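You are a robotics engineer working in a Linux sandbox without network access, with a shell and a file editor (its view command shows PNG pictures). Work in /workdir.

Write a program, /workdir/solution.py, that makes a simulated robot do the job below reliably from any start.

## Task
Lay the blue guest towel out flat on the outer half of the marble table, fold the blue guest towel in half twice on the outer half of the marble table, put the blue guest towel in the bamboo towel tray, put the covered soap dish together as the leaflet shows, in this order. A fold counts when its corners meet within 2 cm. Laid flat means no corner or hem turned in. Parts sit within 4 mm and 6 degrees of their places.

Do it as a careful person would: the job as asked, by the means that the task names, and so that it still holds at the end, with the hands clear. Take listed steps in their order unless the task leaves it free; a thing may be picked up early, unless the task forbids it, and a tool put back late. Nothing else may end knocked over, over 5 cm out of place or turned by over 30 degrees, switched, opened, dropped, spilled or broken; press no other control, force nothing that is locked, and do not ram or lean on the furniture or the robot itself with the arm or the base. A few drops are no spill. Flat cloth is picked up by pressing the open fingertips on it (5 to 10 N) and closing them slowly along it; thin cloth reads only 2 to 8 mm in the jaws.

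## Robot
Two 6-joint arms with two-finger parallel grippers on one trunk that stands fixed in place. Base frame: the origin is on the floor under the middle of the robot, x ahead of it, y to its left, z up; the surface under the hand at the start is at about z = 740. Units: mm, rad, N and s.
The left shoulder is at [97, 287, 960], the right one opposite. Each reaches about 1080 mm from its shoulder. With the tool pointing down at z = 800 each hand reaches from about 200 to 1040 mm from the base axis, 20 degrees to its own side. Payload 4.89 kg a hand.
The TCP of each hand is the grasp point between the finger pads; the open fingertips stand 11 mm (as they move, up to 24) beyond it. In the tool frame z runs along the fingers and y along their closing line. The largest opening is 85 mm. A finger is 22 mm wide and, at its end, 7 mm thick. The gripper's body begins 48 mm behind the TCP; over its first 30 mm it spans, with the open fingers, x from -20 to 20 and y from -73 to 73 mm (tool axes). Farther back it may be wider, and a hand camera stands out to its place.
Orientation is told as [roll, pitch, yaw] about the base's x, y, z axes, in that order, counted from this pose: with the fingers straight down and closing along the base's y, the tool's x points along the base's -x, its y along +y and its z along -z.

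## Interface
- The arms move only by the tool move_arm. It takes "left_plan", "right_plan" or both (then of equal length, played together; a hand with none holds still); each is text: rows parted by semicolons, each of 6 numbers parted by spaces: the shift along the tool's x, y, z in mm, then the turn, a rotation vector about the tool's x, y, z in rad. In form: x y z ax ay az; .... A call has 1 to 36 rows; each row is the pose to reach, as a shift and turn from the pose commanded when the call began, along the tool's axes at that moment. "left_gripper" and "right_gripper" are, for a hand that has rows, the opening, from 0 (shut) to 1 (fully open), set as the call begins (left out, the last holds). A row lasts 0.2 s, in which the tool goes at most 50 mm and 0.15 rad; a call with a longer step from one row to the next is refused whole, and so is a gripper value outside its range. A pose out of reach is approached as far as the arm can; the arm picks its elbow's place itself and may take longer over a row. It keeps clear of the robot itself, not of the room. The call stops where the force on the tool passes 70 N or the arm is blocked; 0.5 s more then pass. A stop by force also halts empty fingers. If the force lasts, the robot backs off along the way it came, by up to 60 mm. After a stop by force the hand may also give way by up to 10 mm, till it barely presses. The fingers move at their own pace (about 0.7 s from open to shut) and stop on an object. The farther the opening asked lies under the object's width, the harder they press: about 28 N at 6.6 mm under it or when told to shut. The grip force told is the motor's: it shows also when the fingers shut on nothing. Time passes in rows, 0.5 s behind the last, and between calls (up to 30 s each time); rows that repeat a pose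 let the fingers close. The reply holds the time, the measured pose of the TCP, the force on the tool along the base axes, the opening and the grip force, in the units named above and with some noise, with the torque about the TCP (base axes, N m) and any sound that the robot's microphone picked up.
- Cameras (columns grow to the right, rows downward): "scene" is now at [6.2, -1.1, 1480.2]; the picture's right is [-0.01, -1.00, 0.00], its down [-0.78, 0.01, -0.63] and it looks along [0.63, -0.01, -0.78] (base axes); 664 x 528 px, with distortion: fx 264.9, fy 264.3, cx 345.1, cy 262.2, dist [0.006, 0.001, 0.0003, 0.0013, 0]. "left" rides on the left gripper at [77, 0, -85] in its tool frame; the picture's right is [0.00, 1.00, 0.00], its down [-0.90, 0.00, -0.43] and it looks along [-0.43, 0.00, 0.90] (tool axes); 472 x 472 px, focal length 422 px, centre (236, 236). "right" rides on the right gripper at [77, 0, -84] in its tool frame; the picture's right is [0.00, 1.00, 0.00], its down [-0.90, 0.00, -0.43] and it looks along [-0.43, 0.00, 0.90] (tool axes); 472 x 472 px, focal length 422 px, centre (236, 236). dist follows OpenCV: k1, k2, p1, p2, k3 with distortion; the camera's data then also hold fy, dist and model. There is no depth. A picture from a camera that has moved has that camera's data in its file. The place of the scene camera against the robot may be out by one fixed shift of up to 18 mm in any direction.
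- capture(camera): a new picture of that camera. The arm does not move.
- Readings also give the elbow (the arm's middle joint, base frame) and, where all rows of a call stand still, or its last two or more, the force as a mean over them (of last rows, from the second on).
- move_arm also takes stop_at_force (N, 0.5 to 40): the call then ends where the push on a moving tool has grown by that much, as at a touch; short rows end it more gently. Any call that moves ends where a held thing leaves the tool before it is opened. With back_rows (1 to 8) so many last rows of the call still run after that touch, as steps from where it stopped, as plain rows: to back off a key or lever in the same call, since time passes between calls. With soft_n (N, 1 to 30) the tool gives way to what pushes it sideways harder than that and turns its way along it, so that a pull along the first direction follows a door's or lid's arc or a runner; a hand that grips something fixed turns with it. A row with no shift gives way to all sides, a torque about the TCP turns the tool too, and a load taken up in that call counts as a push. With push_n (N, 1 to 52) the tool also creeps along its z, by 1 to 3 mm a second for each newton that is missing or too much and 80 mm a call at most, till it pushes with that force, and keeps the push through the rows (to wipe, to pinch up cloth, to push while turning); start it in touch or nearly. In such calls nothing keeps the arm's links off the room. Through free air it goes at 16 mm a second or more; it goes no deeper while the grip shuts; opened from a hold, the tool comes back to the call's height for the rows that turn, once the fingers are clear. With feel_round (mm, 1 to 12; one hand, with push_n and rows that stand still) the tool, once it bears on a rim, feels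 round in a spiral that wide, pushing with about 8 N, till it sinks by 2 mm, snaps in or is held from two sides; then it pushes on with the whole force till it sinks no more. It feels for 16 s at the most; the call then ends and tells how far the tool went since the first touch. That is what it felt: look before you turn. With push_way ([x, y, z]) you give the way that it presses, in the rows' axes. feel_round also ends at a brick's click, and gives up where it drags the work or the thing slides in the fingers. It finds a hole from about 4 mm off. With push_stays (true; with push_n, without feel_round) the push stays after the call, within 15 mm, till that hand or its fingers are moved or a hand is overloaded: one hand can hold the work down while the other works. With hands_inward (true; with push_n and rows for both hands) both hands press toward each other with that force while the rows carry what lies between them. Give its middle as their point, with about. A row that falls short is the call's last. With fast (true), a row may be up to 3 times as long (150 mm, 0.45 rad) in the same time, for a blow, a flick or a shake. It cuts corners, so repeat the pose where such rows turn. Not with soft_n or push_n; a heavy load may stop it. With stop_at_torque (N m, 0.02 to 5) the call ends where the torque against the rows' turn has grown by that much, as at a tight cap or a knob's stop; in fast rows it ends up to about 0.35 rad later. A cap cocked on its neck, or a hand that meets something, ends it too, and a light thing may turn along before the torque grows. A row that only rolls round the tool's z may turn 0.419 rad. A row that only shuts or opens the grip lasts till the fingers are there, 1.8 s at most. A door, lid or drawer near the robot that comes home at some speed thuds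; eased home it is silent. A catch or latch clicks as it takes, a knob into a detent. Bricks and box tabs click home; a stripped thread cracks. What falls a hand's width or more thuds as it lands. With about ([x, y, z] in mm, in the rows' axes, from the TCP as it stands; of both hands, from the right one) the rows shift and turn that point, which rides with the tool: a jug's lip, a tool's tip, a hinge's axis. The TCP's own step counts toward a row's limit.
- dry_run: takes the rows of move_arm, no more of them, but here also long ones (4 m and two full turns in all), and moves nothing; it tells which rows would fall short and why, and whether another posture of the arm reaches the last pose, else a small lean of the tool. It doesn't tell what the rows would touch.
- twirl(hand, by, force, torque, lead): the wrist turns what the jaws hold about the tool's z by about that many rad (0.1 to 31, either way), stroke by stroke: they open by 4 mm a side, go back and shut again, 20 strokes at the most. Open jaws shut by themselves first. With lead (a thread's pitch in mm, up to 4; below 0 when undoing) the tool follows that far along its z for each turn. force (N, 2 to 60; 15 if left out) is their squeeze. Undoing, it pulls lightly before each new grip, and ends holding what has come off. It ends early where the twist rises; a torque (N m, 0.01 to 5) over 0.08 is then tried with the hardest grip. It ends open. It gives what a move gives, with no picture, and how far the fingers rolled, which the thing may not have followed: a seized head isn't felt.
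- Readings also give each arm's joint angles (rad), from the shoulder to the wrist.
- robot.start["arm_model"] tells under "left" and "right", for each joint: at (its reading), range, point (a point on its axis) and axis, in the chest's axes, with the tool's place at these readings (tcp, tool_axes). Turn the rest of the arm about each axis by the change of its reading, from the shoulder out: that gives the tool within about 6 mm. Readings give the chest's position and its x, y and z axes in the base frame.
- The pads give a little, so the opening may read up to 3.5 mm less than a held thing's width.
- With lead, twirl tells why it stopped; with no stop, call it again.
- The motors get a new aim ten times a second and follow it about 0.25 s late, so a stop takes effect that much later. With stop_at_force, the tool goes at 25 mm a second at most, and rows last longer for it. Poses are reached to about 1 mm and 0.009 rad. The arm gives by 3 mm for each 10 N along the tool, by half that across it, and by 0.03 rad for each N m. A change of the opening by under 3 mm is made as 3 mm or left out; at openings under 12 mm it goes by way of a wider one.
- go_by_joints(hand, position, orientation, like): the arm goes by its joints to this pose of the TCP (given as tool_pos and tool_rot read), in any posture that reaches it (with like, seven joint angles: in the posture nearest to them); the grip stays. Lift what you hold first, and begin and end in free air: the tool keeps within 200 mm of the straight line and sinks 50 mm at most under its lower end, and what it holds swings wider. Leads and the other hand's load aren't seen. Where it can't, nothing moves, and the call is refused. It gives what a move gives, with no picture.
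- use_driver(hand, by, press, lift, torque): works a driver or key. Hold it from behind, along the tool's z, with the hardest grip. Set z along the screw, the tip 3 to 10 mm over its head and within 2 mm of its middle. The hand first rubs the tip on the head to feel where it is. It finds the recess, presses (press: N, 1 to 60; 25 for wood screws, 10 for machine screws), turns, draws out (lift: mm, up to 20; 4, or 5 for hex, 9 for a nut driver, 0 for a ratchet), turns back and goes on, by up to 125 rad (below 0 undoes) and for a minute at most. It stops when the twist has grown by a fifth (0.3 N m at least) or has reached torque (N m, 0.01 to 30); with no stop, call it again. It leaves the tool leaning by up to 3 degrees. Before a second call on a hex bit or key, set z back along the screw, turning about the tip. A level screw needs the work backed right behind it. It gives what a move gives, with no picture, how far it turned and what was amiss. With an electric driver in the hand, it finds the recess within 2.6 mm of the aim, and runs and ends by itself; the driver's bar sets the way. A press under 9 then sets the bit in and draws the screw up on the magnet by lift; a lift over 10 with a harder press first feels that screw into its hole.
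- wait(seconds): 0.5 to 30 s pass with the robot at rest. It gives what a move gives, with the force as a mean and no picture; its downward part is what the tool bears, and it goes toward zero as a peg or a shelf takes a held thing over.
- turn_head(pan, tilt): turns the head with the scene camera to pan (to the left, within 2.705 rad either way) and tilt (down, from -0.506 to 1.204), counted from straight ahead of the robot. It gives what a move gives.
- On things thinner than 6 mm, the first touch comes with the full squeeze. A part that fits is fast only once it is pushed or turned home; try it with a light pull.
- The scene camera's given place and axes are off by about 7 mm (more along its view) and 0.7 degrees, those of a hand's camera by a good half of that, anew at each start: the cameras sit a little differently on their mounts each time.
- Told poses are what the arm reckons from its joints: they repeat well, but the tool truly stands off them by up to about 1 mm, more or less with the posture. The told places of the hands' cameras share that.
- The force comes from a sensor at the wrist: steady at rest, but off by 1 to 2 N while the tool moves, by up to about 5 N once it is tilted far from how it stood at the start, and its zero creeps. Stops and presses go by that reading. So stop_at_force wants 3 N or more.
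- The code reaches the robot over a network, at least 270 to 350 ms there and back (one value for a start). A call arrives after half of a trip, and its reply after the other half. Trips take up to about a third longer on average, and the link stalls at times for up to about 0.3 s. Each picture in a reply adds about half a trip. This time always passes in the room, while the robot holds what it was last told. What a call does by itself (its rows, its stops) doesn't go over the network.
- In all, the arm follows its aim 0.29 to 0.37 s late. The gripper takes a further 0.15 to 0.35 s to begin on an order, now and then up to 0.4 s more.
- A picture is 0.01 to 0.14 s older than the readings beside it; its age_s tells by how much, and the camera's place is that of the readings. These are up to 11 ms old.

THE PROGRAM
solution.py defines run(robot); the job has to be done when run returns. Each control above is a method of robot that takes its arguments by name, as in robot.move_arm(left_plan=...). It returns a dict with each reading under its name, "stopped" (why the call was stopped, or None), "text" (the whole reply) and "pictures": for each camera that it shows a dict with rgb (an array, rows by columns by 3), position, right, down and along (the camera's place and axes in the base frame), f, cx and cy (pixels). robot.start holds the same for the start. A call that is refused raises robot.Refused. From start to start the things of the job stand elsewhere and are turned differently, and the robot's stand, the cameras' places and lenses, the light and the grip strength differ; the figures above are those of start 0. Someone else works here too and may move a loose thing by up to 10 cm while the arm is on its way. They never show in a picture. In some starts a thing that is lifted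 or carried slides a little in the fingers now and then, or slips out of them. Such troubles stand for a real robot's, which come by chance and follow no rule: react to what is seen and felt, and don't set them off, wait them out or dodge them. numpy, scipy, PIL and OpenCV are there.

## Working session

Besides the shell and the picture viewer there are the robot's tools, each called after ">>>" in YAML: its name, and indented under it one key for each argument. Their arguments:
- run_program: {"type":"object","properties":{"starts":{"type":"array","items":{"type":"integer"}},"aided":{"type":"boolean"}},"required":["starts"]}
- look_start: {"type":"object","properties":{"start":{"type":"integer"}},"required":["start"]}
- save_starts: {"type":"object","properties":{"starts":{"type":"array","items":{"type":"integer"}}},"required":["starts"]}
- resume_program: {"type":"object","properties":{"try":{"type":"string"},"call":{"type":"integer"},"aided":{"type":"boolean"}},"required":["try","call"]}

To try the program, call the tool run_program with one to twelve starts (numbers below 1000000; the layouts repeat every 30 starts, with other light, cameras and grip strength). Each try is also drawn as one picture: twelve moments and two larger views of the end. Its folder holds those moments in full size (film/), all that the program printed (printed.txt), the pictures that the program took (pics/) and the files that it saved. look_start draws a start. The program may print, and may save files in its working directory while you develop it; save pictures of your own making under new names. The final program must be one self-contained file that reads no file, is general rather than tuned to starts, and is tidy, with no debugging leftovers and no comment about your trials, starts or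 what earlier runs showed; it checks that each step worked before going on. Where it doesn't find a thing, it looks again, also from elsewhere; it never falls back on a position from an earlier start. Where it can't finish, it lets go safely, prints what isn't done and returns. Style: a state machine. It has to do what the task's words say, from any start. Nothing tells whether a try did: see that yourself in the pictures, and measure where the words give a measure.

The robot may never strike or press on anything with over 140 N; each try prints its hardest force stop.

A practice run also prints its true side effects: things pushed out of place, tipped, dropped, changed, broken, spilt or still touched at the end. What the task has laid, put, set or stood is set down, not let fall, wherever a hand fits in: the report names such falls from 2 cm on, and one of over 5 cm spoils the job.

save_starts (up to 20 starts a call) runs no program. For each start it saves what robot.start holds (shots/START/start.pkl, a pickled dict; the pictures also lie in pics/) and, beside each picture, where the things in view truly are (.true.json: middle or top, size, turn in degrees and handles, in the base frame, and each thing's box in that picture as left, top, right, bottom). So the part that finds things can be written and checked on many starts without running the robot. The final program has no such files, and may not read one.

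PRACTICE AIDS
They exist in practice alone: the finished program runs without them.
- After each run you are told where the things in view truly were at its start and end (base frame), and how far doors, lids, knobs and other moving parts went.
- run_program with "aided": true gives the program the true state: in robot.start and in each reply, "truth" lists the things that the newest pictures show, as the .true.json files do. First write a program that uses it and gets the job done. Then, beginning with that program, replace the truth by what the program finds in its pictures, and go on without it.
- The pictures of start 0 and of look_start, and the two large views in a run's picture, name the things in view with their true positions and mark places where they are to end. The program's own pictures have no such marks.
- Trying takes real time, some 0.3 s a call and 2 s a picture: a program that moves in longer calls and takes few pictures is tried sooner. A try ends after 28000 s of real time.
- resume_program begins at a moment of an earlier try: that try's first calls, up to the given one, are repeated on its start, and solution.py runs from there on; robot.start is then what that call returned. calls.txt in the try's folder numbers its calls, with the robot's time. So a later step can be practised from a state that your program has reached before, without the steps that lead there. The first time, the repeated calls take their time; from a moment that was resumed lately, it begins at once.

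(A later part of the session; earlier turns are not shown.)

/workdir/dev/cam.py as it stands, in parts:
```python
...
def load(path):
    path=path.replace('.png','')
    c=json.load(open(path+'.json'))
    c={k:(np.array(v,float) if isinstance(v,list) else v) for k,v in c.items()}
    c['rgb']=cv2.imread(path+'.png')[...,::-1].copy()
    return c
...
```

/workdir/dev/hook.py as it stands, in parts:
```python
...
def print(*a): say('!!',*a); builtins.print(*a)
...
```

```bash
cd /workdir && sed -n 295,400p src/f_job.py
```

```text
    def look_at_ends(self, places, along, away, z):
        """Each hand looks closely at its end of the towel. Returns what each sees of it."""
        views = self.arms.look_from({hand: viewpoint(hand, at(places[hand], z) - 40 * SIDE[hand] * along, away,
                                                     downward(heading(-SIDE[hand] * along))) for hand in HANDS})
        return {hand: find_cloth([view], places[hand], z, (420, 320), 1.0) for hand, view in zip(HANDS, views)}

    def sight_target(self, hand, flap, way, z):
        """From the hand that holds a flap: the corner that it is to meet, and how far the fold is from that."""
        cloth = find_cloth([self.arms.look(hand)], flap.target - 100 * way, z, (480, 480), 1.0)
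        corner, flaw = cloth.corner(way, flap.outward, flap.target) if cloth else (None, np.inf)
        if flaw > 25 or distance(corner[:2], flap.target[:2]) > 35:
            return None, None
        border = cloth.outline[abs((corner - cloth.outline) @ flap.outward - 10) < 25]
        return corner, ((corner - border) @ way).max()

    def fold_over(self, fold, way, flaps, z):
        """Take the towel by the corners of one hem and lay them on the corners across the fold.

        How much cloth the fingers have taken in shows on the way, from where the fold forms.
        """
        arms = self.arms
        axes = {hand: closing_along(way, heading(-flap.outward)) for hand, flap in flaps.items()}
        grips = {hand: at(flap.corner + (fold.bite - fold.opening / 2) * way - fold.inset * flap.outward, z + 2)
                 for hand, flap in flaps.items()}
        poses = {hand: reaching(hand, grips[hand], axes[hand], fold.opening) for hand in flaps}
        arms.move(Leg({hand: shifted(pose, 120 * UP) for hand, pose in poses.items()}), grip={hand: fold.opening for hand in flaps})
        if not arms.pinch(poses, fold.opening):
            return False
        held = {hand: fold.held for hand in flaps}
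        flaps = {hand: flap._replace(target=grips[hand] + (fold.length - fold.held) * way + flap.outward * (
            (flap.target - grips[hand]) @ flap.outward)) for hand, flap in flaps.items()}

        def stations(*rows):
            legs = []
            for ahead, height, tilt, swing, step in rows:
                poses = {}
                for hand, flap in flaps.items():
                    free = fold.length / 2 - held[hand]
                    end = flap.target - held[hand] * way + (fold.aside[hand] - fold.inset) * flap.outward
                    place = grips[hand] + (end - grips[hand]) * ahead / 2
                    swung = turn(swing * fold.swing * np.cross(way, flap.outward)) @ axes[hand]
                    poses[hand] = reaching(hand, at(place, TABLE_Z + max(height * free, fold.height)), lean(swung, -way, tilt))
                legs.append(Leg(poses, step))
            return legs

        arms.move(*stations((0.1, 0.25, 0, 0.3, 12), (0.45, 0.6, 0, 1, 24), (0.95, 0.9, 0.1, 1, 24), (1.35, 0.83, 0.22, 0.8, 20)), hold=1)
        for hand, flap in flaps.items():
            corner, reach = self.sight_target(hand, flap, way, z)
            if reach:
                tips = arms.fingertips(hand)
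                hanging = np.hypot((tips - corner) @ way + reach, tips[2] - TABLE_Z)
                held[hand] = float(np.clip(fold.length - fold.slack - reach - hanging, 16, fold.bite + 14))
                flaps[hand] = flap._replace(target=corner)
            self.note(hand, 'S0', corner, reach, reach and fold.length - reach - hanging, held[hand])
        arms.move(*stations((1.48, 0.78, 0.2, 0.7, 18), (1.72, 0.56, 0.15, 0.6, 18)), hold=1)
        for hand, flap in flaps.items():
            corner, reach = self.sight_target(hand, flap, way, z)
            if reach:
                flaps[hand] = flap._replace(target=corner)
            self.note(hand, 'S1', corner, reach)
        arms.move(*stations((1.9, 0.32, 0, 0.4, 14), (2.0, 0, 0, 0, 8)))
        self.note('end', [arms.fingertips(hand) for hand in flaps])
        arms.release(flaps, 50, aside=12 * way)
        return True

    def note(self, *words):
        pass

    def fold_lengthwise(self):
        """Fold the far hem onto the near one."""
        along, z = self.cloth.lengthwise(), TABLE_Z + LAYER
        way = np.cross(UP, along)
        places = {hand: self.cloth.box.place + SIDE[hand] * along * self.cloth.length / 2 for hand in HANDS}
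        flaps = {}
        for hand, cloth in self.look_at_ends(places, along, 390, z).items():
            outward = SIDE[hand] * along
            found = [cloth.corner(sign * way, outward, places[hand] + sign * way * TOWEL_WIDTH / 2) for sign in (-1, 1) if cloth]
            if not found or max(flaw for _, flaw in found) > 20:
                return self.inspect_towel
            flaps[hand] = Flap(found[0][0], found[1][0], outward)
        self.note('corners', [flap[:2] for flap in flaps.values()])
        if not self.fold_over(FIRST_FOLD, way, flaps, z):
            return self.inspect_towel
        self.places = {hand: flap.target - 95 * way for hand, flap in flaps.items()}
        return self.check_strip

    def check_strip(self):
        """Halves that miss each other make the strip wider than half the towel."""
        along, z = unit(self.places['left'] - self.places['right']), TABLE_Z + 1.5 * LAYER
        outward = np.cross(UP, along)
        self.ends = {}
        for hand, cloth in self.look_at_ends(self.places, along, 290, z).items():
            end = cloth and cloth.end(SIDE[hand] * along)
            if not end:
                return self.inspect_towel
            corner, flaw = cloth.corner(outward, SIDE[hand] * along, end.middle + outward * end.width / 2)
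            self.note(hand, 'strip', corner, flaw, end.width)
            if flaw > 30 or abs(end.width - TOWEL_WIDTH / 2) > 30:
                return self.inspect_towel
            self.ends[hand] = corner
        self.done = 2
        return self.fold_across

    def fold_across(self):
        """Fold the strip's left end onto its right one."""
        way = unit(self.ends['right'] - self.ends['left'])
```

```bash
cd /workdir && cat src/b_pictures.py src/c_things.py
```

```text
# ---------------------------------------------------------------- pictures

CAMERA = Pose(np.array([77.0, 0.0, -84.8]),
              turn(np.radians(-25.5) * LEFT) @ np.array([[0.0, -1, 0], [1, 0, 0], [0, 0, 1]]))
EXACT_MOUNT = Pose(np.zeros(3), np.eye(3))

Calibration = namedtuple('Calibration', 'mount gains share')
UNCALIBRATED = Calibration(EXACT_MOUNT, np.ones(3), 0.0)


def brightness(rgb):
    return rgb.mean(-1)


def darkness(rgb):
    return -rgb.mean(-1)


def blueness(rgb):
    red, green, blue = np.moveaxis(rgb, -1, 0)
    return 200 * (0.5 * (green + blue) - red) / (brightness(rgb) + 40)


def lilacness(rgb):
    red, green, blue = np.moveaxis(rgb, -1, 0)
    return 200 * np.maximum(np.minimum(0.5 * (red + blue), 1.25 * red) - green, 0) / (brightness(rgb) + 40)


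def woodiness(rgb):
    red, _, blue = np.moveaxis(rgb, -1, 0)
    return 200 * np.maximum(red - blue, 0) / (brightness(rgb) + 40)


class View:
    """A hand camera's picture, with its colours and the camera's place corrected."""

    def __init__(self, picture, calibration=UNCALIBRATED, opening=85.0):
        axes = np.array([picture[key] for key in ('right', 'down', 'along')], float).T
        told = Pose(np.array(picture['position'], float), Rotation.from_matrix(axes).as_matrix())
        self.tool = compose(told, inverse(CAMERA))
        self.camera = compose(told, calibration.mount)
        self.focal = picture['f']
        self.centre = np.array([picture['cx'], picture['cy']]) - 0.5
        balanced = np.minimum(picture['rgb'] * calibration.gains, 255).astype(np.float32)
        self.rgb = cv2.GaussianBlur(balanced, (0, 0), 0.7)
        self.channels = {}
        self.free = np.zeros(self.rgb.shape[:2], np.uint8)
        self.free[2:-2, 2:-2] = 1
        for side in (-1, 1):
            self.hide(self.tool, prism(25, 10, 1, -48, fingertip(opening) + 1.5, (0, side * (opening / 2 + 3.2))))
            self.hide(self.tool, prism(26, 30, 1, -48, fingertip(opening) - 10, (0, side * (opening / 2 + 18))))

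    def hide(self, pose, vertices):
        """Mark the pixels that a convex body covers as not to be used."""
        pixels = np.rint(self.project(to_base(pose, vertices))).astype(np.int32)
        cv2.fillConvexPoly(self.free, cv2.convexHull(pixels), 0)

    def project(self, points):
        own = to_own(self.camera, points)
        return self.centre + self.focal * own[..., :2] / np.maximum(own[..., 2:], 1.0)

    def locate(self, pixels, z):
        """Where the rays through the pixels meet the height z."""
        pixels = (np.asarray(pixels, float) - self.centre) / self.focal
        rays = np.concatenate([pixels, np.ones_like(pixels[..., :1])], -1) @ self.camera.axes.T
        return self.camera.place + rays * (z - self.camera.place[2]) / rays[..., 2:]

    def sees(self, pixels):
        return map_coordinates(self.free, np.moveaxis(pixels[..., ::-1], -1, 0), order=0) > 0

    def sample(self, channel, pixels):
        if channel not in self.channels:
            self.channels[channel] = channel(self.rgb)
        return map_coordinates(self.channels[channel], np.moveaxis(pixels[..., ::-1], -1, 0),
                               order=1, mode='nearest')

    def find_edges(self, channel, pixels, normals, reach, either_way=False):
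        """Offsets along the normals to where the channel drops most, and the size of that drop."""
        steps = np.arange(-reach - 1.5, reach + 1.6, 0.5)
        profile = self.sample(channel, pixels[:, None] + normals[:, None] * steps[:, None])
        drop, steps = profile[:, :-4] - profile[:, 4:], steps[2:-2]
        if either_way:
            drop = abs(drop)
        best = 1 + (drop * np.exp(-0.5 * (steps / reach) ** 2))[:, 1:-1].argmax(1)
        before, peak, after = (drop[np.arange(len(drop)), best + k] for k in (-1, 0, 1))
        shift = np.clip((before - after) / np.minimum(2 * (before - 2 * peak + after), -1e-6), -1, 1)
        return steps[best] + 0.5 * shift, peak


class Chart:
    """The pictures of a level plane, put together as seen from straight above."""

    def __init__(self, views, middle, size, z, cell=2.0):
        self.cell = cell
        self.corner = at(np.asarray(middle[:2]) - np.asarray(size) / 2, z)
        counts = (np.asarray(size) / cell).astype(int) + 1
        self.points = self.place(np.moveaxis(np.indices(counts), 0, -1))
        self.rgb = np.zeros(self.points.shape, np.float32)
        nearest = np.full(counts, np.inf)
        for view in views:
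            pixels = view.project(self.points).astype(np.float32)
            away = np.linalg.norm(self.points - view.camera.place, axis=-1)
            use = (cv2.remap(view.free, pixels, None, cv2.INTER_NEAREST) > 0) & (away < nearest)
            self.rgb[use] = cv2.remap(view.rgb, pixels, None, cv2.INTER_LINEAR)[use]
            nearest[use] = away[use]
        self.seen = np.isfinite(nearest)

    def place(self, cells):
        cells = np.asarray(cells, float) * self.cell
        return self.corner + np.concatenate([cells, np.zeros_like(cells[..., :1])], -1)

    def read(self, layer, points):
        cells = (np.asarray(points)[..., :2] - self.corner[:2]) / self.cell
        return map_coordinates(layer.astype(np.float32), np.moveaxis(cells, -1, 0), order=1)

    def blobs(self, mask, least, most=np.inf, bridge=0.0, speck=4.0):
        """Masks of the connected patches with an area in the given range, largest first."""
        mask = (mask & self.seen).astype(np.uint8)
        for operation, span in ((cv2.MORPH_OPEN, speck), (cv2.MORPH_CLOSE, bridge)):
            width = 2 * int(span / self.cell / 2) + 1
            mask = cv2.morphologyEx(mask, operation, cv2.getStructuringElement(cv2.MORPH_ELLIPSE, (width, width)))
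        _, labels, stats, _ = cv2.connectedComponentsWithStats(mask)
        areas = stats[:, cv2.CC_STAT_AREA] * self.cell ** 2
        return [labels == k for k in np.argsort(-areas) if k and least <= areas[k] <= most]

    def rectangles(self, channel, size, contrast, count=1, yaws=np.radians(np.arange(0, 180, 7.5))):
        """Poses of the rectangles of this size whose four sides stand out best in a channel."""
        inner = cv2.erode(self.seen.astype(np.uint8), np.ones((5, 5)))
        slopes = [slope * inner for slope in np.gradient(cv2.GaussianBlur(channel(self.rgb), (0, 0), 1.0))]
        slopes = [cv2.GaussianBlur(slope / (np.hypot(*slopes) + contrast / 4), (0, 0), 0.8) for slope in slopes]
        rows, columns = self.seen.shape
        border = int(max(size[:2]) / self.cell)
        slopes = np.pad(np.array(slopes, np.float32), ((0, 0), (border, border), (border, border)))
        best, best_yaw = np.zeros((rows, columns), np.float32), np.zeros((rows, columns))
        for yaw in yaws:
            axes, sides = turn(yaw * UP)[:2, :2].T, []
            for axis in (0, 1):
                outward = np.tensordot(axes[axis].astype(np.float32), slopes, 1)
                line = np.outer(np.linspace(-0.38, 0.38, 10), axes[1 - axis] * size[1 - axis])
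                for sign in (-1, 1):
                    cells = border + np.rint((line + sign * axes[axis] * size[axis] / 2) / self.cell).astype(int)
                    sides.append(-sign / len(line) * sum(outward[i:i + rows, j:j + columns] for i, j in cells))
            score = 0.6 * np.mean(sides, 0) + 0.4 * np.min(sides, 0)
            best_yaw[score > best] = yaw
            best = np.maximum(best, score)
        found = []
        while len(found) < count and best.max() > 0.15:
            cell = np.unravel_index(best.argmax(), best.shape)
            found.append(level(self.points[cell], best_yaw[cell]))
            best[np.linalg.norm(self.points - self.points[cell], axis=-1) < 0.8 * size[1]] = 0
        return found

    def box(self, mask):
        """Pose, length and width of the smallest rectangle round a patch."""
        middle, sides, angle = cv2.minAreaRect(self.points[mask][:, :2].astype(np.float32))
        yaw = np.radians(angle + (90 if sides[1] > sides[0] else 0))
        return level(at(middle, self.corner[2]), yaw), max(sides), min(sides)


def settle(pose, start, slack, pivot, terms, scale):
    """Robust least squares step that brings a body's points onto edges found in pictures.

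    Each term holds a function from the pose to pixels, the edge pixels, their normals and
    weights. slack is how far the pose is expected to lie from start, along and about its own axes.
    """
    def moved(step):
        axes = pose.axes @ turn(step[3:])
        return Pose(to_base(pose, pivot + step[:3]) - axes @ pivot, axes)

    def misses(trial):
        return np.concatenate([((draw(trial) - edges) * normals).sum(1) for draw, edges, normals, _ in terms])

    weights = np.concatenate([term[3] for term in terms])
    stiffness = 1 / np.square(slack)
    now = misses(pose)
    slopes = np.array([(misses(moved(step)) - now) / step.sum() for step in np.diag([0.1] * 3 + [0.001] * 3)]).T
    drift = np.r_[to_own(start, to_base(pose, pivot)) - pivot, turn_between(start.axes, pose.axes)]
    step = np.zeros(6)
    for _ in range(6):
        trusted = slopes.T * weights / (1 + ((now + slopes @ step) / scale) ** 2)
        step = -np.linalg.solve(trusted @ slopes + np.diag(stiffness), trusted @ now + stiffness * drift)
    return moved(step), abs(now + slopes @ step)


def finger_outline():
    """Points on the outline of the open fingers and a point inside for each, in the camera's axes."""
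    points, ahead, inside = [], [], []
    for side in (-1, 1):
        for start, end, count in (((10.2, 44.1, 8.85), (10.2, 47.4, 8.85), 8),
                                  ((4, 42.6, 11.36), (-5, 42.6, 11.36), 12),
                                  ((-11, 42.6, 3), (-11, 42.6, -18), 24),
                                  ((11, 48.95, 4), (11, 48.95, 1), 5)):
            line = np.linspace(start, end, count) * [1, side, 1]
            points.append(line)
            ahead.append(line + unit(line[-1] - line[0]))
            inside.append(np.tile([0, 46 * side, -5], (count, 1)))
    return [to_own(CAMERA, np.vstack(group)) for group in (points, ahead, inside)]


def calibrate(picture):
    """A hand camera's mount error and white balance, both taken from its open grey fingers."""
    view = View(picture)
    points, ahead, inside = finger_outline()

    def draw(mount, own=points):
        own = to_own(mount, own)
        return view.centre + view.focal * own[..., :2] / own[..., 2:]

    pixels = draw(EXACT_MOUNT)
    normals = (draw(EXACT_MOUNT, ahead) - pixels)[:, ::-1] * [1, -1]
    normals *= np.sign(((pixels - draw(EXACT_MOUNT, inside)) * normals).sum(1))[:, None]
    normals /= np.linalg.norm(normals, axis=1)[:, None]

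    shifts = np.mgrid[-7:7.1:0.5, -7:7.1:0.5, -14:14.1:1.0].reshape(3, -1).T
    trials = draw(EXACT_MOUNT, points[::3] - shifts[:, None])
    within, without = (view.sample(brightness, trials + side * 2 * normals[::3]) for side in (-1, 1))
    score = np.clip(np.log((without + 20) / (within + 20)), -0.5, 0.8).sum(1)
    mount = Pose(shifts[score.argmax()], np.eye(3))
    for reach in (4, 3, 2):
        pixels = draw(mount)
        offsets, strength = view.find_edges(darkness, pixels, normals, reach)
        usable = (strength > 10) & (pixels < len(view.rgb) - 3).all(1) & (pixels > 2).all(1)
        term = (draw, pixels + normals * offsets[:, None], normals, 4.0 * usable)
        mount, miss = settle(mount, EXACT_MOUNT, [2.1, 2.1, 4.5, 0.005, 0.005, 0.005], np.zeros(3), [term], reach / 4)
    pads = to_own(CAMERA, [(x, y, z) for x in range(-6, 7) for y in (-42.6, 42.6) for z in range(-15, 4)])
    columns, rows = np.clip(np.rint(draw(mount, pads)).astype(int), 0, len(view.rgb) - 1).T
    grey = np.median(view.rgb[rows, columns], 0) + 1
    return Calibration(mount, grey.max() / grey, float(np.mean(usable & (miss < 0.4))))


class Shape:
    """A rigid thing, as convex pieces that each stand out in one colour channel."""

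    def __init__(self, size, *pieces):
        self.size = np.array(size, float)
        self.pieces = pieces
        self.vertices = np.vstack([piece[0] for piece in pieces])

    def middle(self, pose):
        return to_base(pose, self.size * UP / 2)

    def outline(self, view, pose, spacing=3.0):
        """For each piece: points of its outline in the thing's axes, their pixels and outward normals."""
        for vertices, channel, contrast in self.pieces:
            pixels = view.project(to_base(pose, vertices))
            ring = cv2.convexHull(pixels.astype(np.float32), returnPoints=False)[:, 0]
            ring = np.r_[ring, ring[0]]
            sides = np.diff(pixels[ring], axis=0)
            lengths = np.linalg.norm(sides, axis=1) + 1e-9
            run = np.r_[0, np.cumsum(lengths)]
            stations = np.linspace(0, run[-1], int(np.clip(run[-1] / spacing, 12, 200)), endpoint=False)
            side = np.searchsorted(run, stations, 'right') - 1
            points = np.array([np.interp(stations, run, column) for column in vertices[ring].T]).T
            normals = sides[side, ::-1] * [1, -1] / lengths[side, None]
            yield points, view.project(to_base(pose, points)), normals, channel, contrast

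    def fit(self, views, start, slack, reaches=(6, 4, 2, 1.5)):
        """The pose near start that fits the pictures best, and the share of the outline found there.

        The outline is sought within each of the reaches (mm) in turn.
        """
        pose = start
        for reach in reaches:
            terms, sharp, owners, visible = [], [], [], []
            for index, view in enumerate(views):
                zoom = view.focal / distance(view.camera.place, pose.place)
                for points, pixels, normals, channel, contrast in self.outline(view, pose):
                    offsets, strength = view.find_edges(channel, pixels, normals, max(reach * zoom, 2.0), contrast < 0)
                    edges = pixels + normals * offsets[:, None]
                    seen = view.sees(edges + 2 * normals) & view.sees(edges - 2 * normals)
                    weights = seen * np.clip(strength / abs(contrast) - 0.5, 0, 1)
                    terms.append((lambda trial, view=view, points=points: view.project(to_base(trial, points)),
                                  edges, normals, weights))
                    sharp.append(weights > 0.3)
                    visible.append(seen)
                    owners.append(np.full(len(points), index))
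            pose, miss = settle(pose, start, slack, self.size * UP / 2, terms, max(reach * zoom / 3, 0.8))
        found = np.concatenate(sharp) & (miss < 1.5)
        owners, visible = np.concatenate(owners), np.concatenate(visible)
        shares = [found[owners == k].sum() / max(visible[owners == k].sum(), 0.4 * np.sum(owners == k))
                  for k in range(len(views))]
        return pose, float(min(shares))


# ---------------------------------------------------------------- rigid things

BOARD_TOP = TABLE_Z + 8
TRAY_FLOOR = TABLE_Z + 6

STANDING = (10, 10, 0.1, 0.001, 0.001, 0.1)
LYING = (10, 10, 5, 0.15, 0.15, 0.2)

TRAY = Shape((300, 220, 26), (prism(300, 220, 15, 0, 26), woodiness, 15))
BOARD = Shape((340, 190, 8), (prism(340, 190, 12, 0, 8), darkness, 8))
DISH = Shape((130, 86, 20), (np.vstack([prism(130.2, 86, 14, 0, 5.7), prism(111, 67, 7, 6, 19.5)]), brightness, 8))
GRID = Shape((100, 56, 22), *[(prism(99.6, 8.1, 0.5, 14.5, 22, (0, side)), woodiness, 15)
                              for side in (-24, -8, 8, 24)])
SOAP = Shape((46, 34, 22), (rounded_block(46, 34, 5.8, 0, 22, 4.6), lilacness, 15))
KNOB = Shape((22, 22, 78), (rounded_block(22, 22, 11, 68, 78, 2), blueness, 25))
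COVER = Shape((123, 79, 78), KNOB.pieces[0], (rounded_block(122.7, 79.6, 13.4, 0, 53.5, 4.8), brightness, -5))


def find_front_edge(views):
    """x of the table's front edge, where the picture turns from dark floor to bright marble."""
    middle = np.mean([view.tool.place for view in views], 0)
    chart = Chart(views, middle, (900, 900), TABLE_Z)
    light = np.log(brightness(chart.rgb) + 20)
    rise = np.where(chart.seen[4:] & chart.seen[:-4], np.clip(light[4:] - light[:-4], -0.8, 0.8), 0)
    score = cv2.GaussianBlur(rise.sum(1) * chart.cell, (1, 5), 0).ravel()
    if score.max() < 120:
        return None
    return float(chart.points[np.argmax(score > 0.6 * score.max()) + 4, 0, 0])


def sight_front_edge(view, front, y_from, y_to):
    """x of the table's front edge along a stretch of it, from a close picture taken over the table."""
    points = np.linspace((front, y_from, TABLE_Z), (front, y_to, TABLE_Z), 30)
    pixels = view.project(points)
    outward = unit(view.project(points[0] - AHEAD) - pixels[0])
    offsets, strength = view.find_edges(brightness, pixels, np.tile(outward, (len(pixels), 1)), 10)
    edge = view.locate(pixels + np.outer(offsets, outward), TABLE_Z)[view.sees(pixels) & (strength > 15), 0]
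    return float(np.median(edge)) if len(edge) > 10 else front


def table_chart(views, front, middle_y, width, z, cell=2.0):
    """Chart of the table's outer half, leaving out the floor that shows before its edge."""
    chart = Chart(views, (front + 200, middle_y), (460, width), z, cell)
    camera = views[0].camera.place
    hidden_by_edge = camera[0] + (front - camera[0]) * (camera[2] - z) / (camera[2] - TABLE_Z)
    chart.seen &= chart.points[..., 0] > hidden_by_edge + 3
    return chart


def find_tray(views, front):
    chart = table_chart(views, front, views[0].tool.place[1], 1100, TABLE_Z + 22, 4.0)
    for guess in chart.rectangles(woodiness, TRAY.size, 40, 2, np.radians(np.arange(50, 131, 4))):
        start = Pose(at(guess.place, TABLE_Z), guess.axes)
        pose, share = TRAY.fit(views, start, STANDING, (15, 8, 4, 2))
        if share > 0.6:
            return pose
    return None


def find_board(views, front):
    chart = table_chart(views, front, views[0].tool.place[1], 900, BOARD_TOP, 3.0)
    for guess in chart.rectangles(darkness, BOARD.size, 20, 3, np.radians(np.arange(-20, 21, 2.5))):
        start = Pose(at(guess.place, TABLE_Z), guess.axes)
        pose, share = BOARD.fit(views, start, STANDING, (8, 4, 2))
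        if share > 0.35:
            return pose
    return None


def fit_any_yaw(shape, views, start):
    trials = [Pose(start.place, turn(yaw * UP) @ start.axes) for yaw in np.radians(np.arange(0, 180, 10))]
    return max((shape.fit(views, trial, LYING, (7, 4, 2)) for trial in trials), key=lambda fit: fit[1])


def spot(shape, views, front, board):
    """Rough poses of the things of one shape on and about the board, the clearest first."""
    mark, channel, height, contrast = {DISH: (DISH, brightness, 5, 15), GRID: (GRID, woodiness, 16, 40),
                                       SOAP: (SOAP, lilacness, 14, 25), COVER: (KNOB, blueness, 72, 40)}[shape]
    chart = table_chart(views, front, board.place[1], 560, BOARD_TOP + height)
    found = []
    for guess in chart.rectangles(channel, mark.size, contrast, 4):
        start = Pose(at(guess.place, BOARD_TOP), guess.axes)
        pose, share = mark.fit(views, start, (10, 10, 2, 0.03, 0.03, 0.2))
        if share > 0.5:
            found.append(fit_any_yaw(shape, views, pose) if shape is COVER else (pose, share))
    return [pose for pose, share in sorted(found, key=lambda fit: -fit[1]) if share > 0.4]
```

```bash
cd /workdir && cat src/d_towel.py dev/hook.py dev/ids.py dev/x5.py dev/x1.py dev/build.sh dev/r.sh dev/v1.py dev/v2.py dev/lib.py dev/mock2.py
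```

```text
# ---------------------------------------------------------------- the towel

TOWEL_LENGTH, TOWEL_WIDTH = 448.0, 298.0
LAYER = 6.5

End = namedtuple('End', 'middle width')
Tip = namedtuple('Tip', 'place inward clutter')


class Cloth:
    """The towel's outline in a chart."""

    def __init__(self, chart, mask):
        self.chart = chart
        contour = max(cv2.findContours(mask.astype(np.uint8), cv2.RETR_EXTERNAL, cv2.CHAIN_APPROX_NONE)[0], key=len)
        self.mask = cv2.drawContours(np.zeros(mask.shape, np.uint8), [contour], -1, 1, cv2.FILLED) > 0
        cells = contour[:, 0, ::-1]
        in_view = cv2.erode(chart.seen.astype(np.uint8), np.ones((7, 7)), borderValue=0)[tuple(cells.T)] > 0
        self.whole = bool(in_view.all())
        self.outline = chart.place(cells[in_view])
        self.middle = chart.points[self.mask].mean(0)
        self.area = self.mask.sum() * chart.cell ** 2
        self.box, self.length, self.width = chart.box(self.mask)

    def around(self, point, radius):
        """Share of the disc round a point that the cloth covers, and the way to that cloth's middle."""
        offsets = np.mgrid[-radius:radius:25j, -radius:radius:25j, 0:1].reshape(3, -1).T
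        offsets = offsets[np.linalg.norm(offsets, axis=1) <= radius]
        covered = self.chart.read(self.mask, point + offsets)
        return covered.mean(), unit(covered @ offsets)

    def tips(self):
        """The points that stick out of the outline; a free, smooth corner has little clutter."""
        hull = cv2.convexHull(self.outline[:, :2].astype(np.float32), returnPoints=False)[:, 0]
        sharpness = [(self.around(point, 22)[0] + self.around(point, 45)[0], k) for k, point in
                     enumerate(self.outline[hull])]
        tips = []
        for score, k in sorted(sharpness):
            point = self.outline[hull[k]]
            if score < 0.8 and all(distance(point, tip.place) > 60 for tip in tips):
                crowding = np.mean([self.around(point, radius)[0] for radius in (45, 90)])
                tips.append(Tip(point, self.around(point, 45)[1], crowding + self.wrinkles(point)))
        return tips

    def wrinkles(self, point):
        """How uneven the cloth's shading is near a point."""
        inner = cv2.erode(self.mask.astype(np.uint8), np.ones((7, 7))) > 0
        inner &= np.linalg.norm(self.chart.points - point, axis=-1) < 65
        slope = np.hypot(*np.gradient(np.log(brightness(self.chart.rgb) + 10), self.chart.cell))
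        return float(min(4 * slope[inner].mean(), 0.12)) if inner.any() else 0.12

    def lengthwise(self):
        """The direction of the long side, pointing to the left."""
        return self.box.axes[:, 0] * np.sign(self.box.axes[1, 0] or 1)

    def end(self, outward):
        """The middle of the edge that faces outward and the cloth's width near it, or None if not in view."""
        across = np.cross(UP, outward)
        ahead, aside = self.outline @ outward, self.outline @ across
        depth = ahead.max() - ahead
        flanks = aside[(depth > 30) & (depth < 90)]
        if len(flanks) < 20 or np.ptp(flanks) < 80:
            return None
        split = (flanks.min() + flanks.max()) / 2
        low, high = np.median(flanks[flanks < split]), np.median(flanks[flanks > split])
        edge = ahead[(depth < 60) & (abs(aside - (low + high) / 2) < 0.35 * (high - low))]
        if len(edge) < 20:
            return None
        return End(at(edge.mean() * outward + (low + high) / 2 * across, TABLE_Z), float(high - low))

    def corner(self, first, second, near):
        """Where the two straight edges next to a corner meet, and how much of its tip is missing.

        first and second are roughly the edges' outward normals; near is roughly the corner.
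        """
        nearby = self.outline[np.linalg.norm((self.outline - near)[:, :2], axis=1) < 110]
        if len(nearby) < 20:
            return None, np.inf
        tip = nearby[np.argmax(nearby @ (first + second))]
        lines = []
        for normal, along in ((first, second), (second, first)):
            back, inset = (tip - nearby) @ along, (tip - nearby) @ normal
            edge = (back > 12) & (back < 70) & (inset < back)
            if edge.sum() < 8:
                return None, np.inf
            lines.append(np.polyfit(back[edge], inset[edge], 1))
        (slope_a, inset_a), (slope_b, inset_b) = lines
        insets = np.linalg.solve([[1, -slope_a], [-slope_b, 1]], [inset_a, inset_b])
        point = tip - insets[0] * first - insets[1] * second
        return point, distance(point, tip) + 30 * abs(slope_a + slope_b)

    def corners(self):
        """The four corners in turn, the first two on one short side, and the worst flaw among them."""
        along, across = self.box.axes[:, 0], self.box.axes[:, 1]
        found = [self.corner(a * along, b * across, to_base(self.box, (a * self.length / 2, b * self.width / 2, 0)))
                 for a, b in ((1, 1), (1, -1), (-1, -1), (-1, 1))]
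        return [point for point, _ in found], max(flaw for _, flaw in found)

    def lies_flat(self):
        corners, flaw = self.corners()
        if not self.whole or flaw > 20:
            return False
        sides = np.linalg.norm(corners - np.roll(corners, -1, 0), axis=1)
        return bool((sides > np.tile([TOWEL_WIDTH - 20, TOWEL_LENGTH - 28], 2)).all()
                    and self.area > 0.9 * TOWEL_LENGTH * TOWEL_WIDTH)


def find_cloth(views, middle, z, size=(560, 760), cell=1.5):
    chart = Chart(views, middle, size, z, cell)
    blue = blueness(chart.rgb)
    patches = chart.blobs(blue > 45, 4000, speck=3)
    if not patches:
        return None
    return Cloth(chart, chart.blobs(blue > 0.45 * np.median(blue[patches[0]]), 4000, speck=3)[0])


def find_tips(views, middle):
    """Tips of the towel's outline; those that two cameras show are placed where their rays meet."""
    sightings = []
    for view in views:
        cloth = find_cloth([view], middle, TABLE_Z + LAYER)
        sightings += [(tip, view) for tip in (cloth.tips() if cloth else [])]
    tips = []
    for tip, view in sorted(sightings, key=lambda entry: distance(entry[0].place, entry[1].camera.place)):
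        if any(distance(tip.place[:2], known.place[:2]) < 55 for known in tips):
            continue
        ray = view.camera.place - tip.place
        for twin, other in sightings:
            if other is not view and distance(twin.place, tip.place) < 55:
                rays = np.c_[ray, twin.place - other.camera.place]
                shares = np.linalg.lstsq(rays, twin.place - tip.place, rcond=None)[0]
                if distance(rays @ shares, twin.place - tip.place) < 10:
                    rise = np.clip(shares[0] * ray[2], 0, 40)
                    tip = Tip(tip.place + ray * rise / ray[2], tip.inward, (tip.clutter + twin.clutter) / 2)
                break
        tips.append(tip)
    return sorted(tips, key=lambda tip: tip.clutter)


# ---- development hook (not part of the final program)
import builtins, pickle, time, traceback
_log=open('log.txt','w'); LOG=[]; TRUTH={}
np.set_printoptions(precision=1,suppress=True,linewidth=220)
def say(*a): builtins.print(*a,file=_log,flush=True)
def print(*a): say('!!',*a); builtins.print(*a)
class Spy:
    def __init__(s,robot): s.r=robot; s.start=robot.start; s.last=dict(robot.start); s.state=''; s.n=0; s.job=None
    def __getattr__(s,k): return getattr(s.r,k)
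    def move_arm(s,**a):
        o=s.r.move_arm(**a); s.last.update(o); s.n+=1
        hs=[h for h in HANDS if h+'_plan' in a]
        say('  %3d %5.1f'%(s.n,o['t']),'%2d'%(a[hs[0]+'_plan'].count(';')+1),' | '.join('%s %s F%s w%.1f'%(h[0],np.array(o[h+'_tool_pos']),np.round(o[h+'_ft_force']).astype(int),o[h+'_width']) for h in hs),
            ' '.join(k for k in a if not k.startswith(HANDS)),(o['stopped'] or '')[:110])
        return o
    def capture(s,camera):
        o=s.r.capture(camera=camera); s.n+=1
        LOG.append(dict(tag=s.state,cam=camera,pic=o['pictures'][camera],truth=o.get('truth'),width=s.last.get(camera+'_width'),n=s.n,t=s.last['t']))
        for t in o.get('truth') or []:
            if t['name']=='blue guest towel':
                C=np.array(t['own_corners']).astype(int)
                if TRUTH.get('C')!=C.tolist(): say('      towel',C.tolist(),t['lies_open'])
                TRUTH['C']=C.tolist()
        return o
def spread(C): return max(distance(a[:2],b[:2]) for a in C for b in C)
def result(tag):
    C=np.array(TRUTH['C'])
    if tag=='flat':
        m=C.mean(0); k=lambda a,b:int(np.argmax((C-m)@(a,b,0))); TRUTH['k']=[k(-1,1),k(1,1),k(1,-1),k(-1,-1)]; return
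    C=C[TRUTH['k']]
    if tag=='F1': say('RESULT F1 left',C[1]-C[0],'right',C[2]-C[3],'base',C[0],C[3])
    else: say('RESULT',tag,C[2]-C[3],C[1]-C[3],C[0]-C[3],'base',C[3],'spread %.0f'%spread(C))
def _note(self,*a):
    if a[0]=='look': self.arms.robot.capture('right'); result(a[1]); return
    say('    NOTE',*[round(x,1) if isinstance(x,float) else x for x in a])
Job.note=_note
def _wrap(name):
    f=getattr(Job,name)
    def g(self):
        self.arms.robot.state=name; say(name,'(call %d)'%self.arms.robot.n)
        if name=='fold_lengthwise': result('flat')
        out=f(self)
        if name=='find_surroundings': say('    front %.0f limit %.0f'%(self.front,self.limit))
        if name=='inspect_towel':
            K,fl=self.cloth.corners(); say('    whole',self.cloth.whole,'area %.3f flaw %.1f'%(self.cloth.area/448/298,fl),np.linalg.norm(K-np.roll(K,-1,0),axis=1) if fl<999 else '',self.tips and [(t.place,round(t.clutter,2)) for t in self.tips.values()])
        if name=='check_strip': result('F1')
        if name=='fold_across': result('F2')
        if name in('slide_to_edge','stow'): result(name)
        if name in('fold_across','stow') and self.cloth: say('    stack %.1f %.1f'%(self.cloth.length,self.cloth.width),self.cloth.whole)
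        return ROUTE(self,name,out)
    g.__name__=name; setattr(Job,name,g)
for _n in 'survey find_surroundings make_room return_tray inspect_towel lay_out shake_out fold_lengthwise check_strip fold_across check_stack slide_to_edge stow check_tray find_dish fetch_part look_for_part place_part check_part recover finish'.split():
    if hasattr(Job,_n): _wrap(_n)
_fit=Shape.fit
def _fit2(self,views,start,slack,*a):
    p,q=_fit(self,views,start,slack,*a); import sys
    who=sys._getframe(1).f_code.co_name
    if who in('examine','place_part','check_part','find_dish','slide_tray'):
        nm=[k for k in('TRAY','DISH','GRID','SOAP','COVER') if globals()[k] is self][0]
        say('    fit',nm,self.middle(p),'yaw %.1f tilt %.1f q %.2f'%(np.degrees(heading(p.axes[:,0])),np.degrees(tilt_of(p)),q),'d',to_own(start,self.middle(p))-self.size*UP/2)
        LOG[-1].setdefault('fits',[]).append((nm,tuple(start),tuple(p),q,len(views)))
    return p,q
Shape.fit=_fit2
_play=Arms.play
def _play2(self,paths,grip=None,**o):
    stop=_play(self,paths,grip,**o)
    if stop and 'short' in stop:
        for h,p in paths.items(): say('    SHORT',h,p[-1].place,self.tool(h).place,turn_between(self.tool(h).axes,p[-1].axes)*57.3,np.array(self.readings[h+'_joint angles'])*57.3)
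        say('    TEXT',self.readings['text'][:700].replace('\n',' / '))
    return stop
Arms.play=_play2
def ROUTE(job,name,out): return out
def SETUP(job,robot): pass
def run(robot):
    t0=time.time(); spy=Spy(robot); job=Job(spy); SETUP(job,robot)
    try: job.run()
    except Exception: say(traceback.format_exc()); builtins.print(traceback.format_exc()[-600:])
    finally: pickle.dump(LOG,open('log.pkl','wb')); say('wall %.0f'%(time.time()-t0))
IDS=[(0, [611.0, -11.0]), (1, [704.0, 136.0]), (2, [543.0, 25.0]), (3, [493.0, 239.0]), (4, [607.0, 2.0]), (5, [536.0, 144.0]), (6, [628.0, 132.0]), (7, [593.0, 151.0]), (8, [642.0, 87.0]), (9, [691.0, 61.0]), (10, [487.0, 90.0]), (11, [548.0, 130.0]), (12, [613.0, 166.0]), (13, [639.0, 171.0]), (14, [635.0, 183.0]), (15, [738.0, 155.0]), (16, [625.0, 141.0]), (17, [702.0, 62.0]), (18, [575.0, 110.0]), (19, [695.0, 121.0]), (20, [640.0, 104.0]), (21, [614.0, 179.0]), (22, [599.0, 114.0]), (23, [726.0, 19.0]), (24, [494.0, 95.0]), (25, [716.0, 62.0]), (26, [506.0, 39.0]), (27, [580.0, 203.0]), (28, [654.0, 180.0]), (29, [704.0, -4.0])]
def which(robot):
    c=[t for t in robot.start['truth'] if t['name']=='blue guest towel'][0]['centre']
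    return min(IDS,key=lambda r:distance(r[1],c[:2]))[0]
VAR={0:(45,.0,50),12:(60,.4,50),4:(75,0,50),1:(45,.5,50),3:(60,0,50),13:(60,.4,64),10:(75,.3,50),7:(45,.5,64),18:(60,0,64),24:(45,.5,50),16:(60,.4,50),25:(60,0,50)}
def SETUP(job,robot):
    global SECOND_FOLD
    job.id=which(robot); v=VAR[job.id]; say('start',job.id,v); SECOND_FOLD=SECOND_FOLD._replace(inset=v[0],swing=v[1],bite=v[2],opening=60 if v[2]<60 else 66,held=v[2]-12)
Job.stack_is_neat=lambda self: self.cloth and self.cloth.length<280 and self.cloth.width<190
def ROUTE(job,name,out):
    if name=='return_tray' and out==job.find_dish: job.look_at_stack(job.tray.place,TRAY_FLOOR); result('end'); return job.finish
    if name in('check_stack','slide_to_edge') and out==job.inspect_towel: return None
    if name in('fold_lengthwise','check_strip') and out==job.inspect_towel and job.tries['lay the towel out flat']>3: return None
    if name=='inspect_towel' and job.tries['lay the towel out flat']>4 and out!=job.fold_lengthwise: return None
    if out==job.recover or name=='recover': return None
    return out
def SETUP(job,robot):
    job.id=which(robot); say('start',job.id)
    job.dish_only=job.id in (5,8,11,21,26,29)
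def ROUTE(job,name,out):
    if job.dish_only and name=='find_surroundings': job.done=4; return job.find_dish
    if not job.dish_only and name=='return_tray' and out==job.find_dish: return job.finish
    if name=='inspect_towel' and job.tries['lay the towel out flat']>4 and out!=job.fold_lengthwise: return job.finish
    if job.arms.readings['t']>200: return None
    return out
#!/bin/sh
cd /workdir
if [ "$1" = final ]; then cat src/?_*.py > solution.py; else cat src/?_*.py dev/hook.py dev/ids.py "$@" > solution.py; fi
python3 -m py_compile solution.py && wc -l solution.py
#!/bin/sh
for d in /workdir/runs/$1*; do echo "== $(basename $d) $(grep -m1 '^start' $d/log.txt | cut -d' ' -f3-)"; grep -E "RESULT ($2)|SHORT|NOTE edge|Traceback|Error" $d/log.txt | sed 's/RESULT //; s/ \+/ /g; s/\[ /[/g' | cut -c1-150; done
from lib import *
import sys
run=sys.argv[1]; ims=[]
for spec in sys.argv[2].split(','):
    s,ns=spec.split(':')
    L=pickle.load(open(f'/workdir/runs/{run}_start{s}/log.pkl','rb'))
    for n in ns.split('+'):
        e=[e for e in L if e['n']==int(n)][0]
        im=e['pic']['rgb'].copy(); cv2.putText(im,f"{s}:{n} {e['tag']} {e['cam']}",(4,16),0,.55,(255,0,0),2); ims.append(im)
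k=int(sys.argv[3]) if len(sys.argv)>3 else 3
while len(ims)%k: ims.append(ims[0]*0)
M=np.vstack([np.hstack(ims[i:i+k]) for i in range(0,len(ims),k)])
cv2.imwrite('/workdir/dev/a.png',M[...,::-1])
# last picture with a given tag from each start of some runs, cropped montage
import sys,pickle,glob,cv2,numpy as np
tag=sys.argv[2]; idx=int(sys.argv[3]); sc=float(sys.argv[4]) if len(sys.argv)>4 else .55; ims=[]
for run in sys.argv[1].split(','):
  for d in sorted(glob.glob(f'/workdir/runs/{run}*')):
    try: L=[e for e in pickle.load(open(d+'/log.pkl','rb')) if e['tag']==tag]
    except Exception: continue
    if len(L)<=max(idx,-idx-1): continue
    im=cv2.resize(L[idx]['pic']['rgb'][:330],None,fx=sc,fy=sc,interpolation=cv2.INTER_AREA); cv2.putText(im,d.split('/')[-1].replace('start','')+':%d'%L[idx]['n'],(4,14),0,.5,(255,0,0),2); ims.append(im)
k=int(1560//ims[0].shape[1])
while len(ims)%k: ims.append(ims[0]*0)
cv2.imwrite('/workdir/dev/a.png',np.vstack([np.hstack(ims[i:i+k]) for i in range(0,len(ims),k)])[...,::-1])
import sys,glob,pickle,time
sys.path.insert(0,'/workdir/dev')
for _f in sorted(glob.glob('/workdir/src/[a-e]_*.py')): exec(compile(open(_f).read(),_f,'exec'))
from cam import logs,get,thing,label,mont,save
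np.set_printoptions(precision=2,suppress=True,linewidth=200)
def mounts(L,start=None):
    M={}
    for h in HANDS:
        c=[calibrate(e['pic']) for e in L if e['cam']==h and e['width']>84][:3]
        if start is not None: c.append(calibrate(pickle.load(open(f'/workdir/shots/{start}/start.pkl','rb'))['pictures'][h]))
        M[h]=max(c,key=lambda c:c.share)
    return M
def V(e,M): return View(e['pic'],M[e['cam']],e['width'])
def draw(view,items,k=2,crop=None):
    im=cv2.resize((255*(np.clip(view.rgb,0,255)/255)**.7).astype(np.uint8),None,fx=k,fy=k,interpolation=cv2.INTER_CUBIC)
    for shape,pose in items:
        for pts,px,n,ch,c in shape.outline(view,pose):
            for p in px: cv2.circle(im,tuple(np.rint((p+.5)*k-.5).astype(int)),0 if k<3 else 1,(255,0,0),-1)
    if crop:
        c=np.clip(((view.project(to_base(items[0][1],items[0][0].size*UP/2))+.5)*k).astype(int),crop//2,472*k-crop//2); im=im[c[1]-crop//2:c[1]+crop//2,c[0]-crop//2:c[0]+crop//2]
    return im
def show(ch): return np.clip(ch.rgb[::-1,::-1],0,255).astype(np.uint8).copy()
def px(ch,p):
    c=(np.asarray(p)[:2]-ch.corner[:2])/ch.cell
    return int(round(ch.rgb.shape[1]-1-c[1])),int(round(ch.rgb.shape[0]-1-c[0]))
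"""Kinematic stand-in with a crude renderer; the towel's shape is scripted by the job's state."""
import pickle,json,numpy as np,sys,os,cv2
G={'__name__':'sol'}
os.makedirs('/tmp/mock',exist_ok=True); os.chdir('/tmp/mock')
exec(compile(open('/workdir/solution.py').read(),'solution.py','exec'),G)
globals().update({k:v for k,v in G.items() if not k.startswith('__') and k!='print'})
class Refused(Exception): pass
class Mock:
    Refused=Refused
    def __init__(s,n):
        s.start=pickle.load(open(f'/workdir/shots/{n}/start.pkl','rb'))
        T=json.load(open(f'/workdir/shots/{n}/pics/000_scene.true.json'))['things']
        s.o={k:v for k,v in s.start.items() if k not in('pictures','arm_model')}
        s.P={h:Pose(np.array(s.o[h+'_tool_pos']),downward(*s.o[h+'_tool_rot'][::-1])) for h in HANDS}
        s.things=[]; s.held=None; s.start['truth']=T
        for t in T:
            sh={'bamboo drain grid':GRID,'lavender guest soap':SOAP,'china soap dish cover':COVER,'china soap dish':DISH,'soap board':BOARD,'bamboo towel tray':TRAY}.get(t['name'])
            if sh: s.things.append([sh,level(np.array(t['centre'])-UP*(14 if sh is TRAY else sh.size[2]/2),np.radians(t['yaw']+(90 if sh is BOARD else 0)))])
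            if sh is BOARD: s.tx,s.ty=t['centre'][0]+5,t['centre'][1]-355
        c=np.array([s.tx,s.ty,746.]); s.towel=c+np.array([[-110,-100,0],[-50,0,0],[-60,120,0],[20,60,0],[110,20,0],[90,-70,0],[0,-60,0]])
    def rect(s,c,a,b,z): s.towel=at(c,z)+np.array([[-a,-b,0],[-a,b,0],[a,b,0],[a,-b,0]])/2
    def move_arm(s,**a):
        n=[]; st=s.spy.state; job=s.job
        for h in s.P:
            if h+'_plan' in a:
                rows=np.array([[float(v) for v in r.split()] for r in a[h+'_plan'].split(';')]); n.append(len(rows))
                assert 1<=len(rows)<=36
                q=np.vstack([np.zeros(6),rows])
                assert np.linalg.norm(np.diff(q[:,:3],axis=0),axis=1).max()<=50,'step'
                r=Rotation.from_rotvec(q[:,3:]); assert (r[:-1].inv()*r[1:]).magnitude().max()<=.15+1e-6,'turn'
                if h+'_gripper' in a:
                    assert 0<=a[h+'_gripper']<=1; w=85*a[h+'_gripper']; was=s.o[h+'_gripper_force']; tip=to_base(s.P[h],UP*20); s.o[h+'_gripper_force']=0
                    if st=='fetch_part' and w<PARTS[job.seated].width:
                        th=min((t for t in s.things if t[0] is PARTS[job.seated].shape),key=lambda t:distance(t[1].place[:2],tip[:2])); s.held=(h,th,compose(inverse(s.P[h]),th[1])); w=PARTS[job.seated].width-1; s.o[h+'_gripper_force']=28
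                    elif w==0:
                        w=5; s.o[h+'_gripper_force']=28
                        if st in('make_room','return_tray'): th=[t for t in s.things if t[0] is TRAY][0]; s.held=(h,th,compose(inverse(s.P[h]),th[1]))
                    elif was:
                        s.held=None
                        if st=='lay_out': s.rect((job.front+175,job.middle_y),296,446,746)
                        if st=='fold_lengthwise': s.rect((job.front+107,job.middle_y),150,446,746)
                        if st=='fold_across': s.rect((job.front+107,job.middle_y-112),150,225,753)
                        if st=='stow': s.rect(job.tray.place,150,225,759)
                    s.o[h+'_width']=w
                P0=s.P[h]; s.P[h]=compose(s.P[h],Pose(rows[-1,:3],turn(rows[-1,3:])))
                if st=='slide_to_edge' and 'push_n' in a: s.towel=to_base(s.P[h],to_own(P0,s.towel))
                for r in rows:
                    if stretch(h,compose(P0,Pose(r[:3],turn(r[3:]))))>812: print('REACH',st,h,to_base(P0,r[:3]).round())
                s.o[h+'_tool_pos']=list(s.P[h].place.round(1)); s.o[h+'_tool_rot']=list(Rotation.from_matrix(s.P[h].axes@np.diag([-1.,1,-1])).as_euler('xyz'))
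                s.o[h+'_ft_force']=[0,0,7 if 'push_n' in a else 0]
                if s.held and s.held[0]==h:
                    old=s.held[1][1]; s.held[1][1]=compose(s.P[h],s.held[2])
                    if st=='return_tray': s.towel=s.towel+s.held[1][1].place-old.place
        assert len(set(n))==1
        s.o['t']+=.2*n[0]+1.0
        return dict(s.o,pictures={})
    def dry_run(s,**a): return dict(text='dry',stopped=None)
    def wait(s,seconds): return dict(s.o,pictures={})
    def capture(s,camera):
        s.o['t']+=.35; cam=compose(s.P[camera],CAMERA); im=np.full((1416,1416,3),(70,55,30),np.uint8)
        def poly(P,col,hull=True):
            own=to_own(cam,P)
            if own[:,2].min()<5:
                if not hull: return
                own=own[own[:,2]>5]
                if len(own)<3: return
            px=np.rint(((236+422*own[:,:2]/own[:,2:])*3-.5)*4).astype(np.int32)
            cv2.fillPoly(im,[cv2.convexHull(px) if hull else px],col,shift=2)
        X,Y=np.meshgrid(np.linspace(s.tx-215,s.tx+600,12),np.linspace(s.ty-635,s.ty+635,12)); poly(np.c_[X.ravel(),Y.ravel(),X.ravel()*0+740],(225,225,220))
        col={TRAY:(190,140,70),BOARD:(150,160,170),DISH:(240,240,240),GRID:(170,110,50),SOAP:(180,140,210),COVER:(235,235,235)}
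        L=sorted(s.things,key=lambda t:(t[0] not in(TRAY,BOARD),t[0] is not DISH,t[0].middle(t[1])[2]))
        for sh,p in L[:2]: poly(to_base(p,sh.vertices),col[sh])
        poly(s.towel,(70,130,200),False)
        for sh,p in L[2:]:
            for v,ch,c in sh.pieces[::-1]: poly(to_base(p,v),(60,100,190) if ch is blueness else col[sh])
        w=s.o[camera+'_width']
        for sd in(-1,1): poly(to_base(s.P[camera],prism(22,6.5,.5,-40,fingertip(w),(0,sd*(w/2+3.3)))),(60,60,60))
        im=cv2.resize(im,(472,472),interpolation=cv2.INTER_AREA); cv2.imwrite('/tmp/mock/%03d.png'%s.spy.n,im[...,::-1])
        return dict(text='taken',stopped=None,truth=[dict(name='blue guest towel',own_corners=s.towel[:4],lies_open=1)],pictures={camera:dict(rgb=im,position=cam.place,right=cam.axes[:,0],down=cam.axes[:,1],along=cam.axes[:,2],f=422,cx=236,cy=236)})
m=Mock(int(sys.argv[1])); old=G['SETUP']
def setup(job,robot): m.job=job; m.spy=job.arms.robot; old(job,robot)
G['SETUP']=setup
G['calibrate']=lambda p: Calibration(EXACT_MOUNT,np.ones(3),1.0)
G['run'](m); print('sim time',m.o['t'])
```

```bash
cd /workdir && ls runs | sed 's/_start.*//' | uniq -c | tr '\n' ' '; grep -l find_dish runs/*/log.txt | tr '\n' ' '; grep -rn "dry_run" dev/*.py | head -3; python3 -c "
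import json
T=json.load(open('shots/0/pics/000_scene.true.json'))
print(T.keys())
for t in T['things']: print({k:v for k,v in t.items() if k not in ('box',)})
"
```

```text
      1 003       1 004       4 005      12 006      12 007       6 008       6 009       6 010      12 011      12 012      12 013      12 014      12 015 runs/011_start11/log.txt runs/011_start21/log.txt runs/011_start26/log.txt runs/011_start29/log.txt runs/011_start5/log.txt runs/011_start8/log.txt dev/mock.py:30:    def dry_run(s,**a): return dict(text='dry',stopped=None)
dev/mock2.py:57:    def dry_run(s,**a): return dict(text='dry',stopped=None)
dict_keys(['time_s', 'things'])
{'name': 'blue guest towel', 'centre': [611.0, -11.0, 762.0], 'corners': [[562.0, 99.0, 757.0], [502.0, -104.0, 759.0], [736.0, -50.0, 747.0], [613.0, 149.0, 748.0]], 'top_z': 818.0, 'own_corners': [[713.0, -77.0, 743.0], [600.0, -56.0, 743.0], [502.0, -104.0, 759.0], [613.0, 149.0, 748.0]], 'lies_open': 0.29}
{'name': 'outer half of the marble table', 'top': [613.0, 0.0, 740.0], 'size': [1270.0, 420.0], 'yaw': 90.0}
{'name': 'tray', 'top': [527.0, -401.0, 746.0], 'size': [288.0, 208.0], 'yaw': -90.0}
{'name': 'bamboo drain grid', 'centre': [512.0, 440.0, 755.0], 'size': [100.0, 56.0, 22.0], 'yaw': -120.0, 'tilt': 5, 'foot_top_z': [740.0, 771.0]}
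{'name': 'lavender guest soap', 'centre': [429.0, 292.0, 757.0], 'size': [46.0, 34.0, 22.0], 'yaw': -98.0, 'tilt': 18, 'foot_top_z': [740.0, 773.0]}
{'name': 'lavender guest soap', 'centre': [515.0, 263.0, 759.0], 'size': [46.0, 34.0, 22.0], 'yaw': 147.0, 'tilt': 0, 'foot_top_z': [748.0, 770.0]}
{'name': 'china soap dish cover', 'centre': [744.0, 455.0, 786.0], 'size': [123.0, 79.0, 78.0], 'yaw': -105.0, 'tilt': 6, 'foot_top_z': [740.0, 833.0]}
{'name': 'china soap dish', 'centre': [620.0, 355.0, 758.0], 'size': [130.0, 86.0, 20.0], 'yaw': -90.0, 'tilt': 0, 'foot_top_z': [748.0, 768.0]}
{'name': 'soap board', 'centre': [608.0, 355.0, 744.0], 'size': [190.0, 340.0, 8.0], 'yaw': -90.0, 'tilt': 0, 'foot_top_z': [740.0, 748.0]}
{'name': 'bamboo towel tray', 'centre': [527.0, -401.0, 754.0], 'size': [300.0, 220.0, 28.0], 'yaw': -90.0, 'tilt': 0, 'foot_top_z': [740.0, 768.0]}
```

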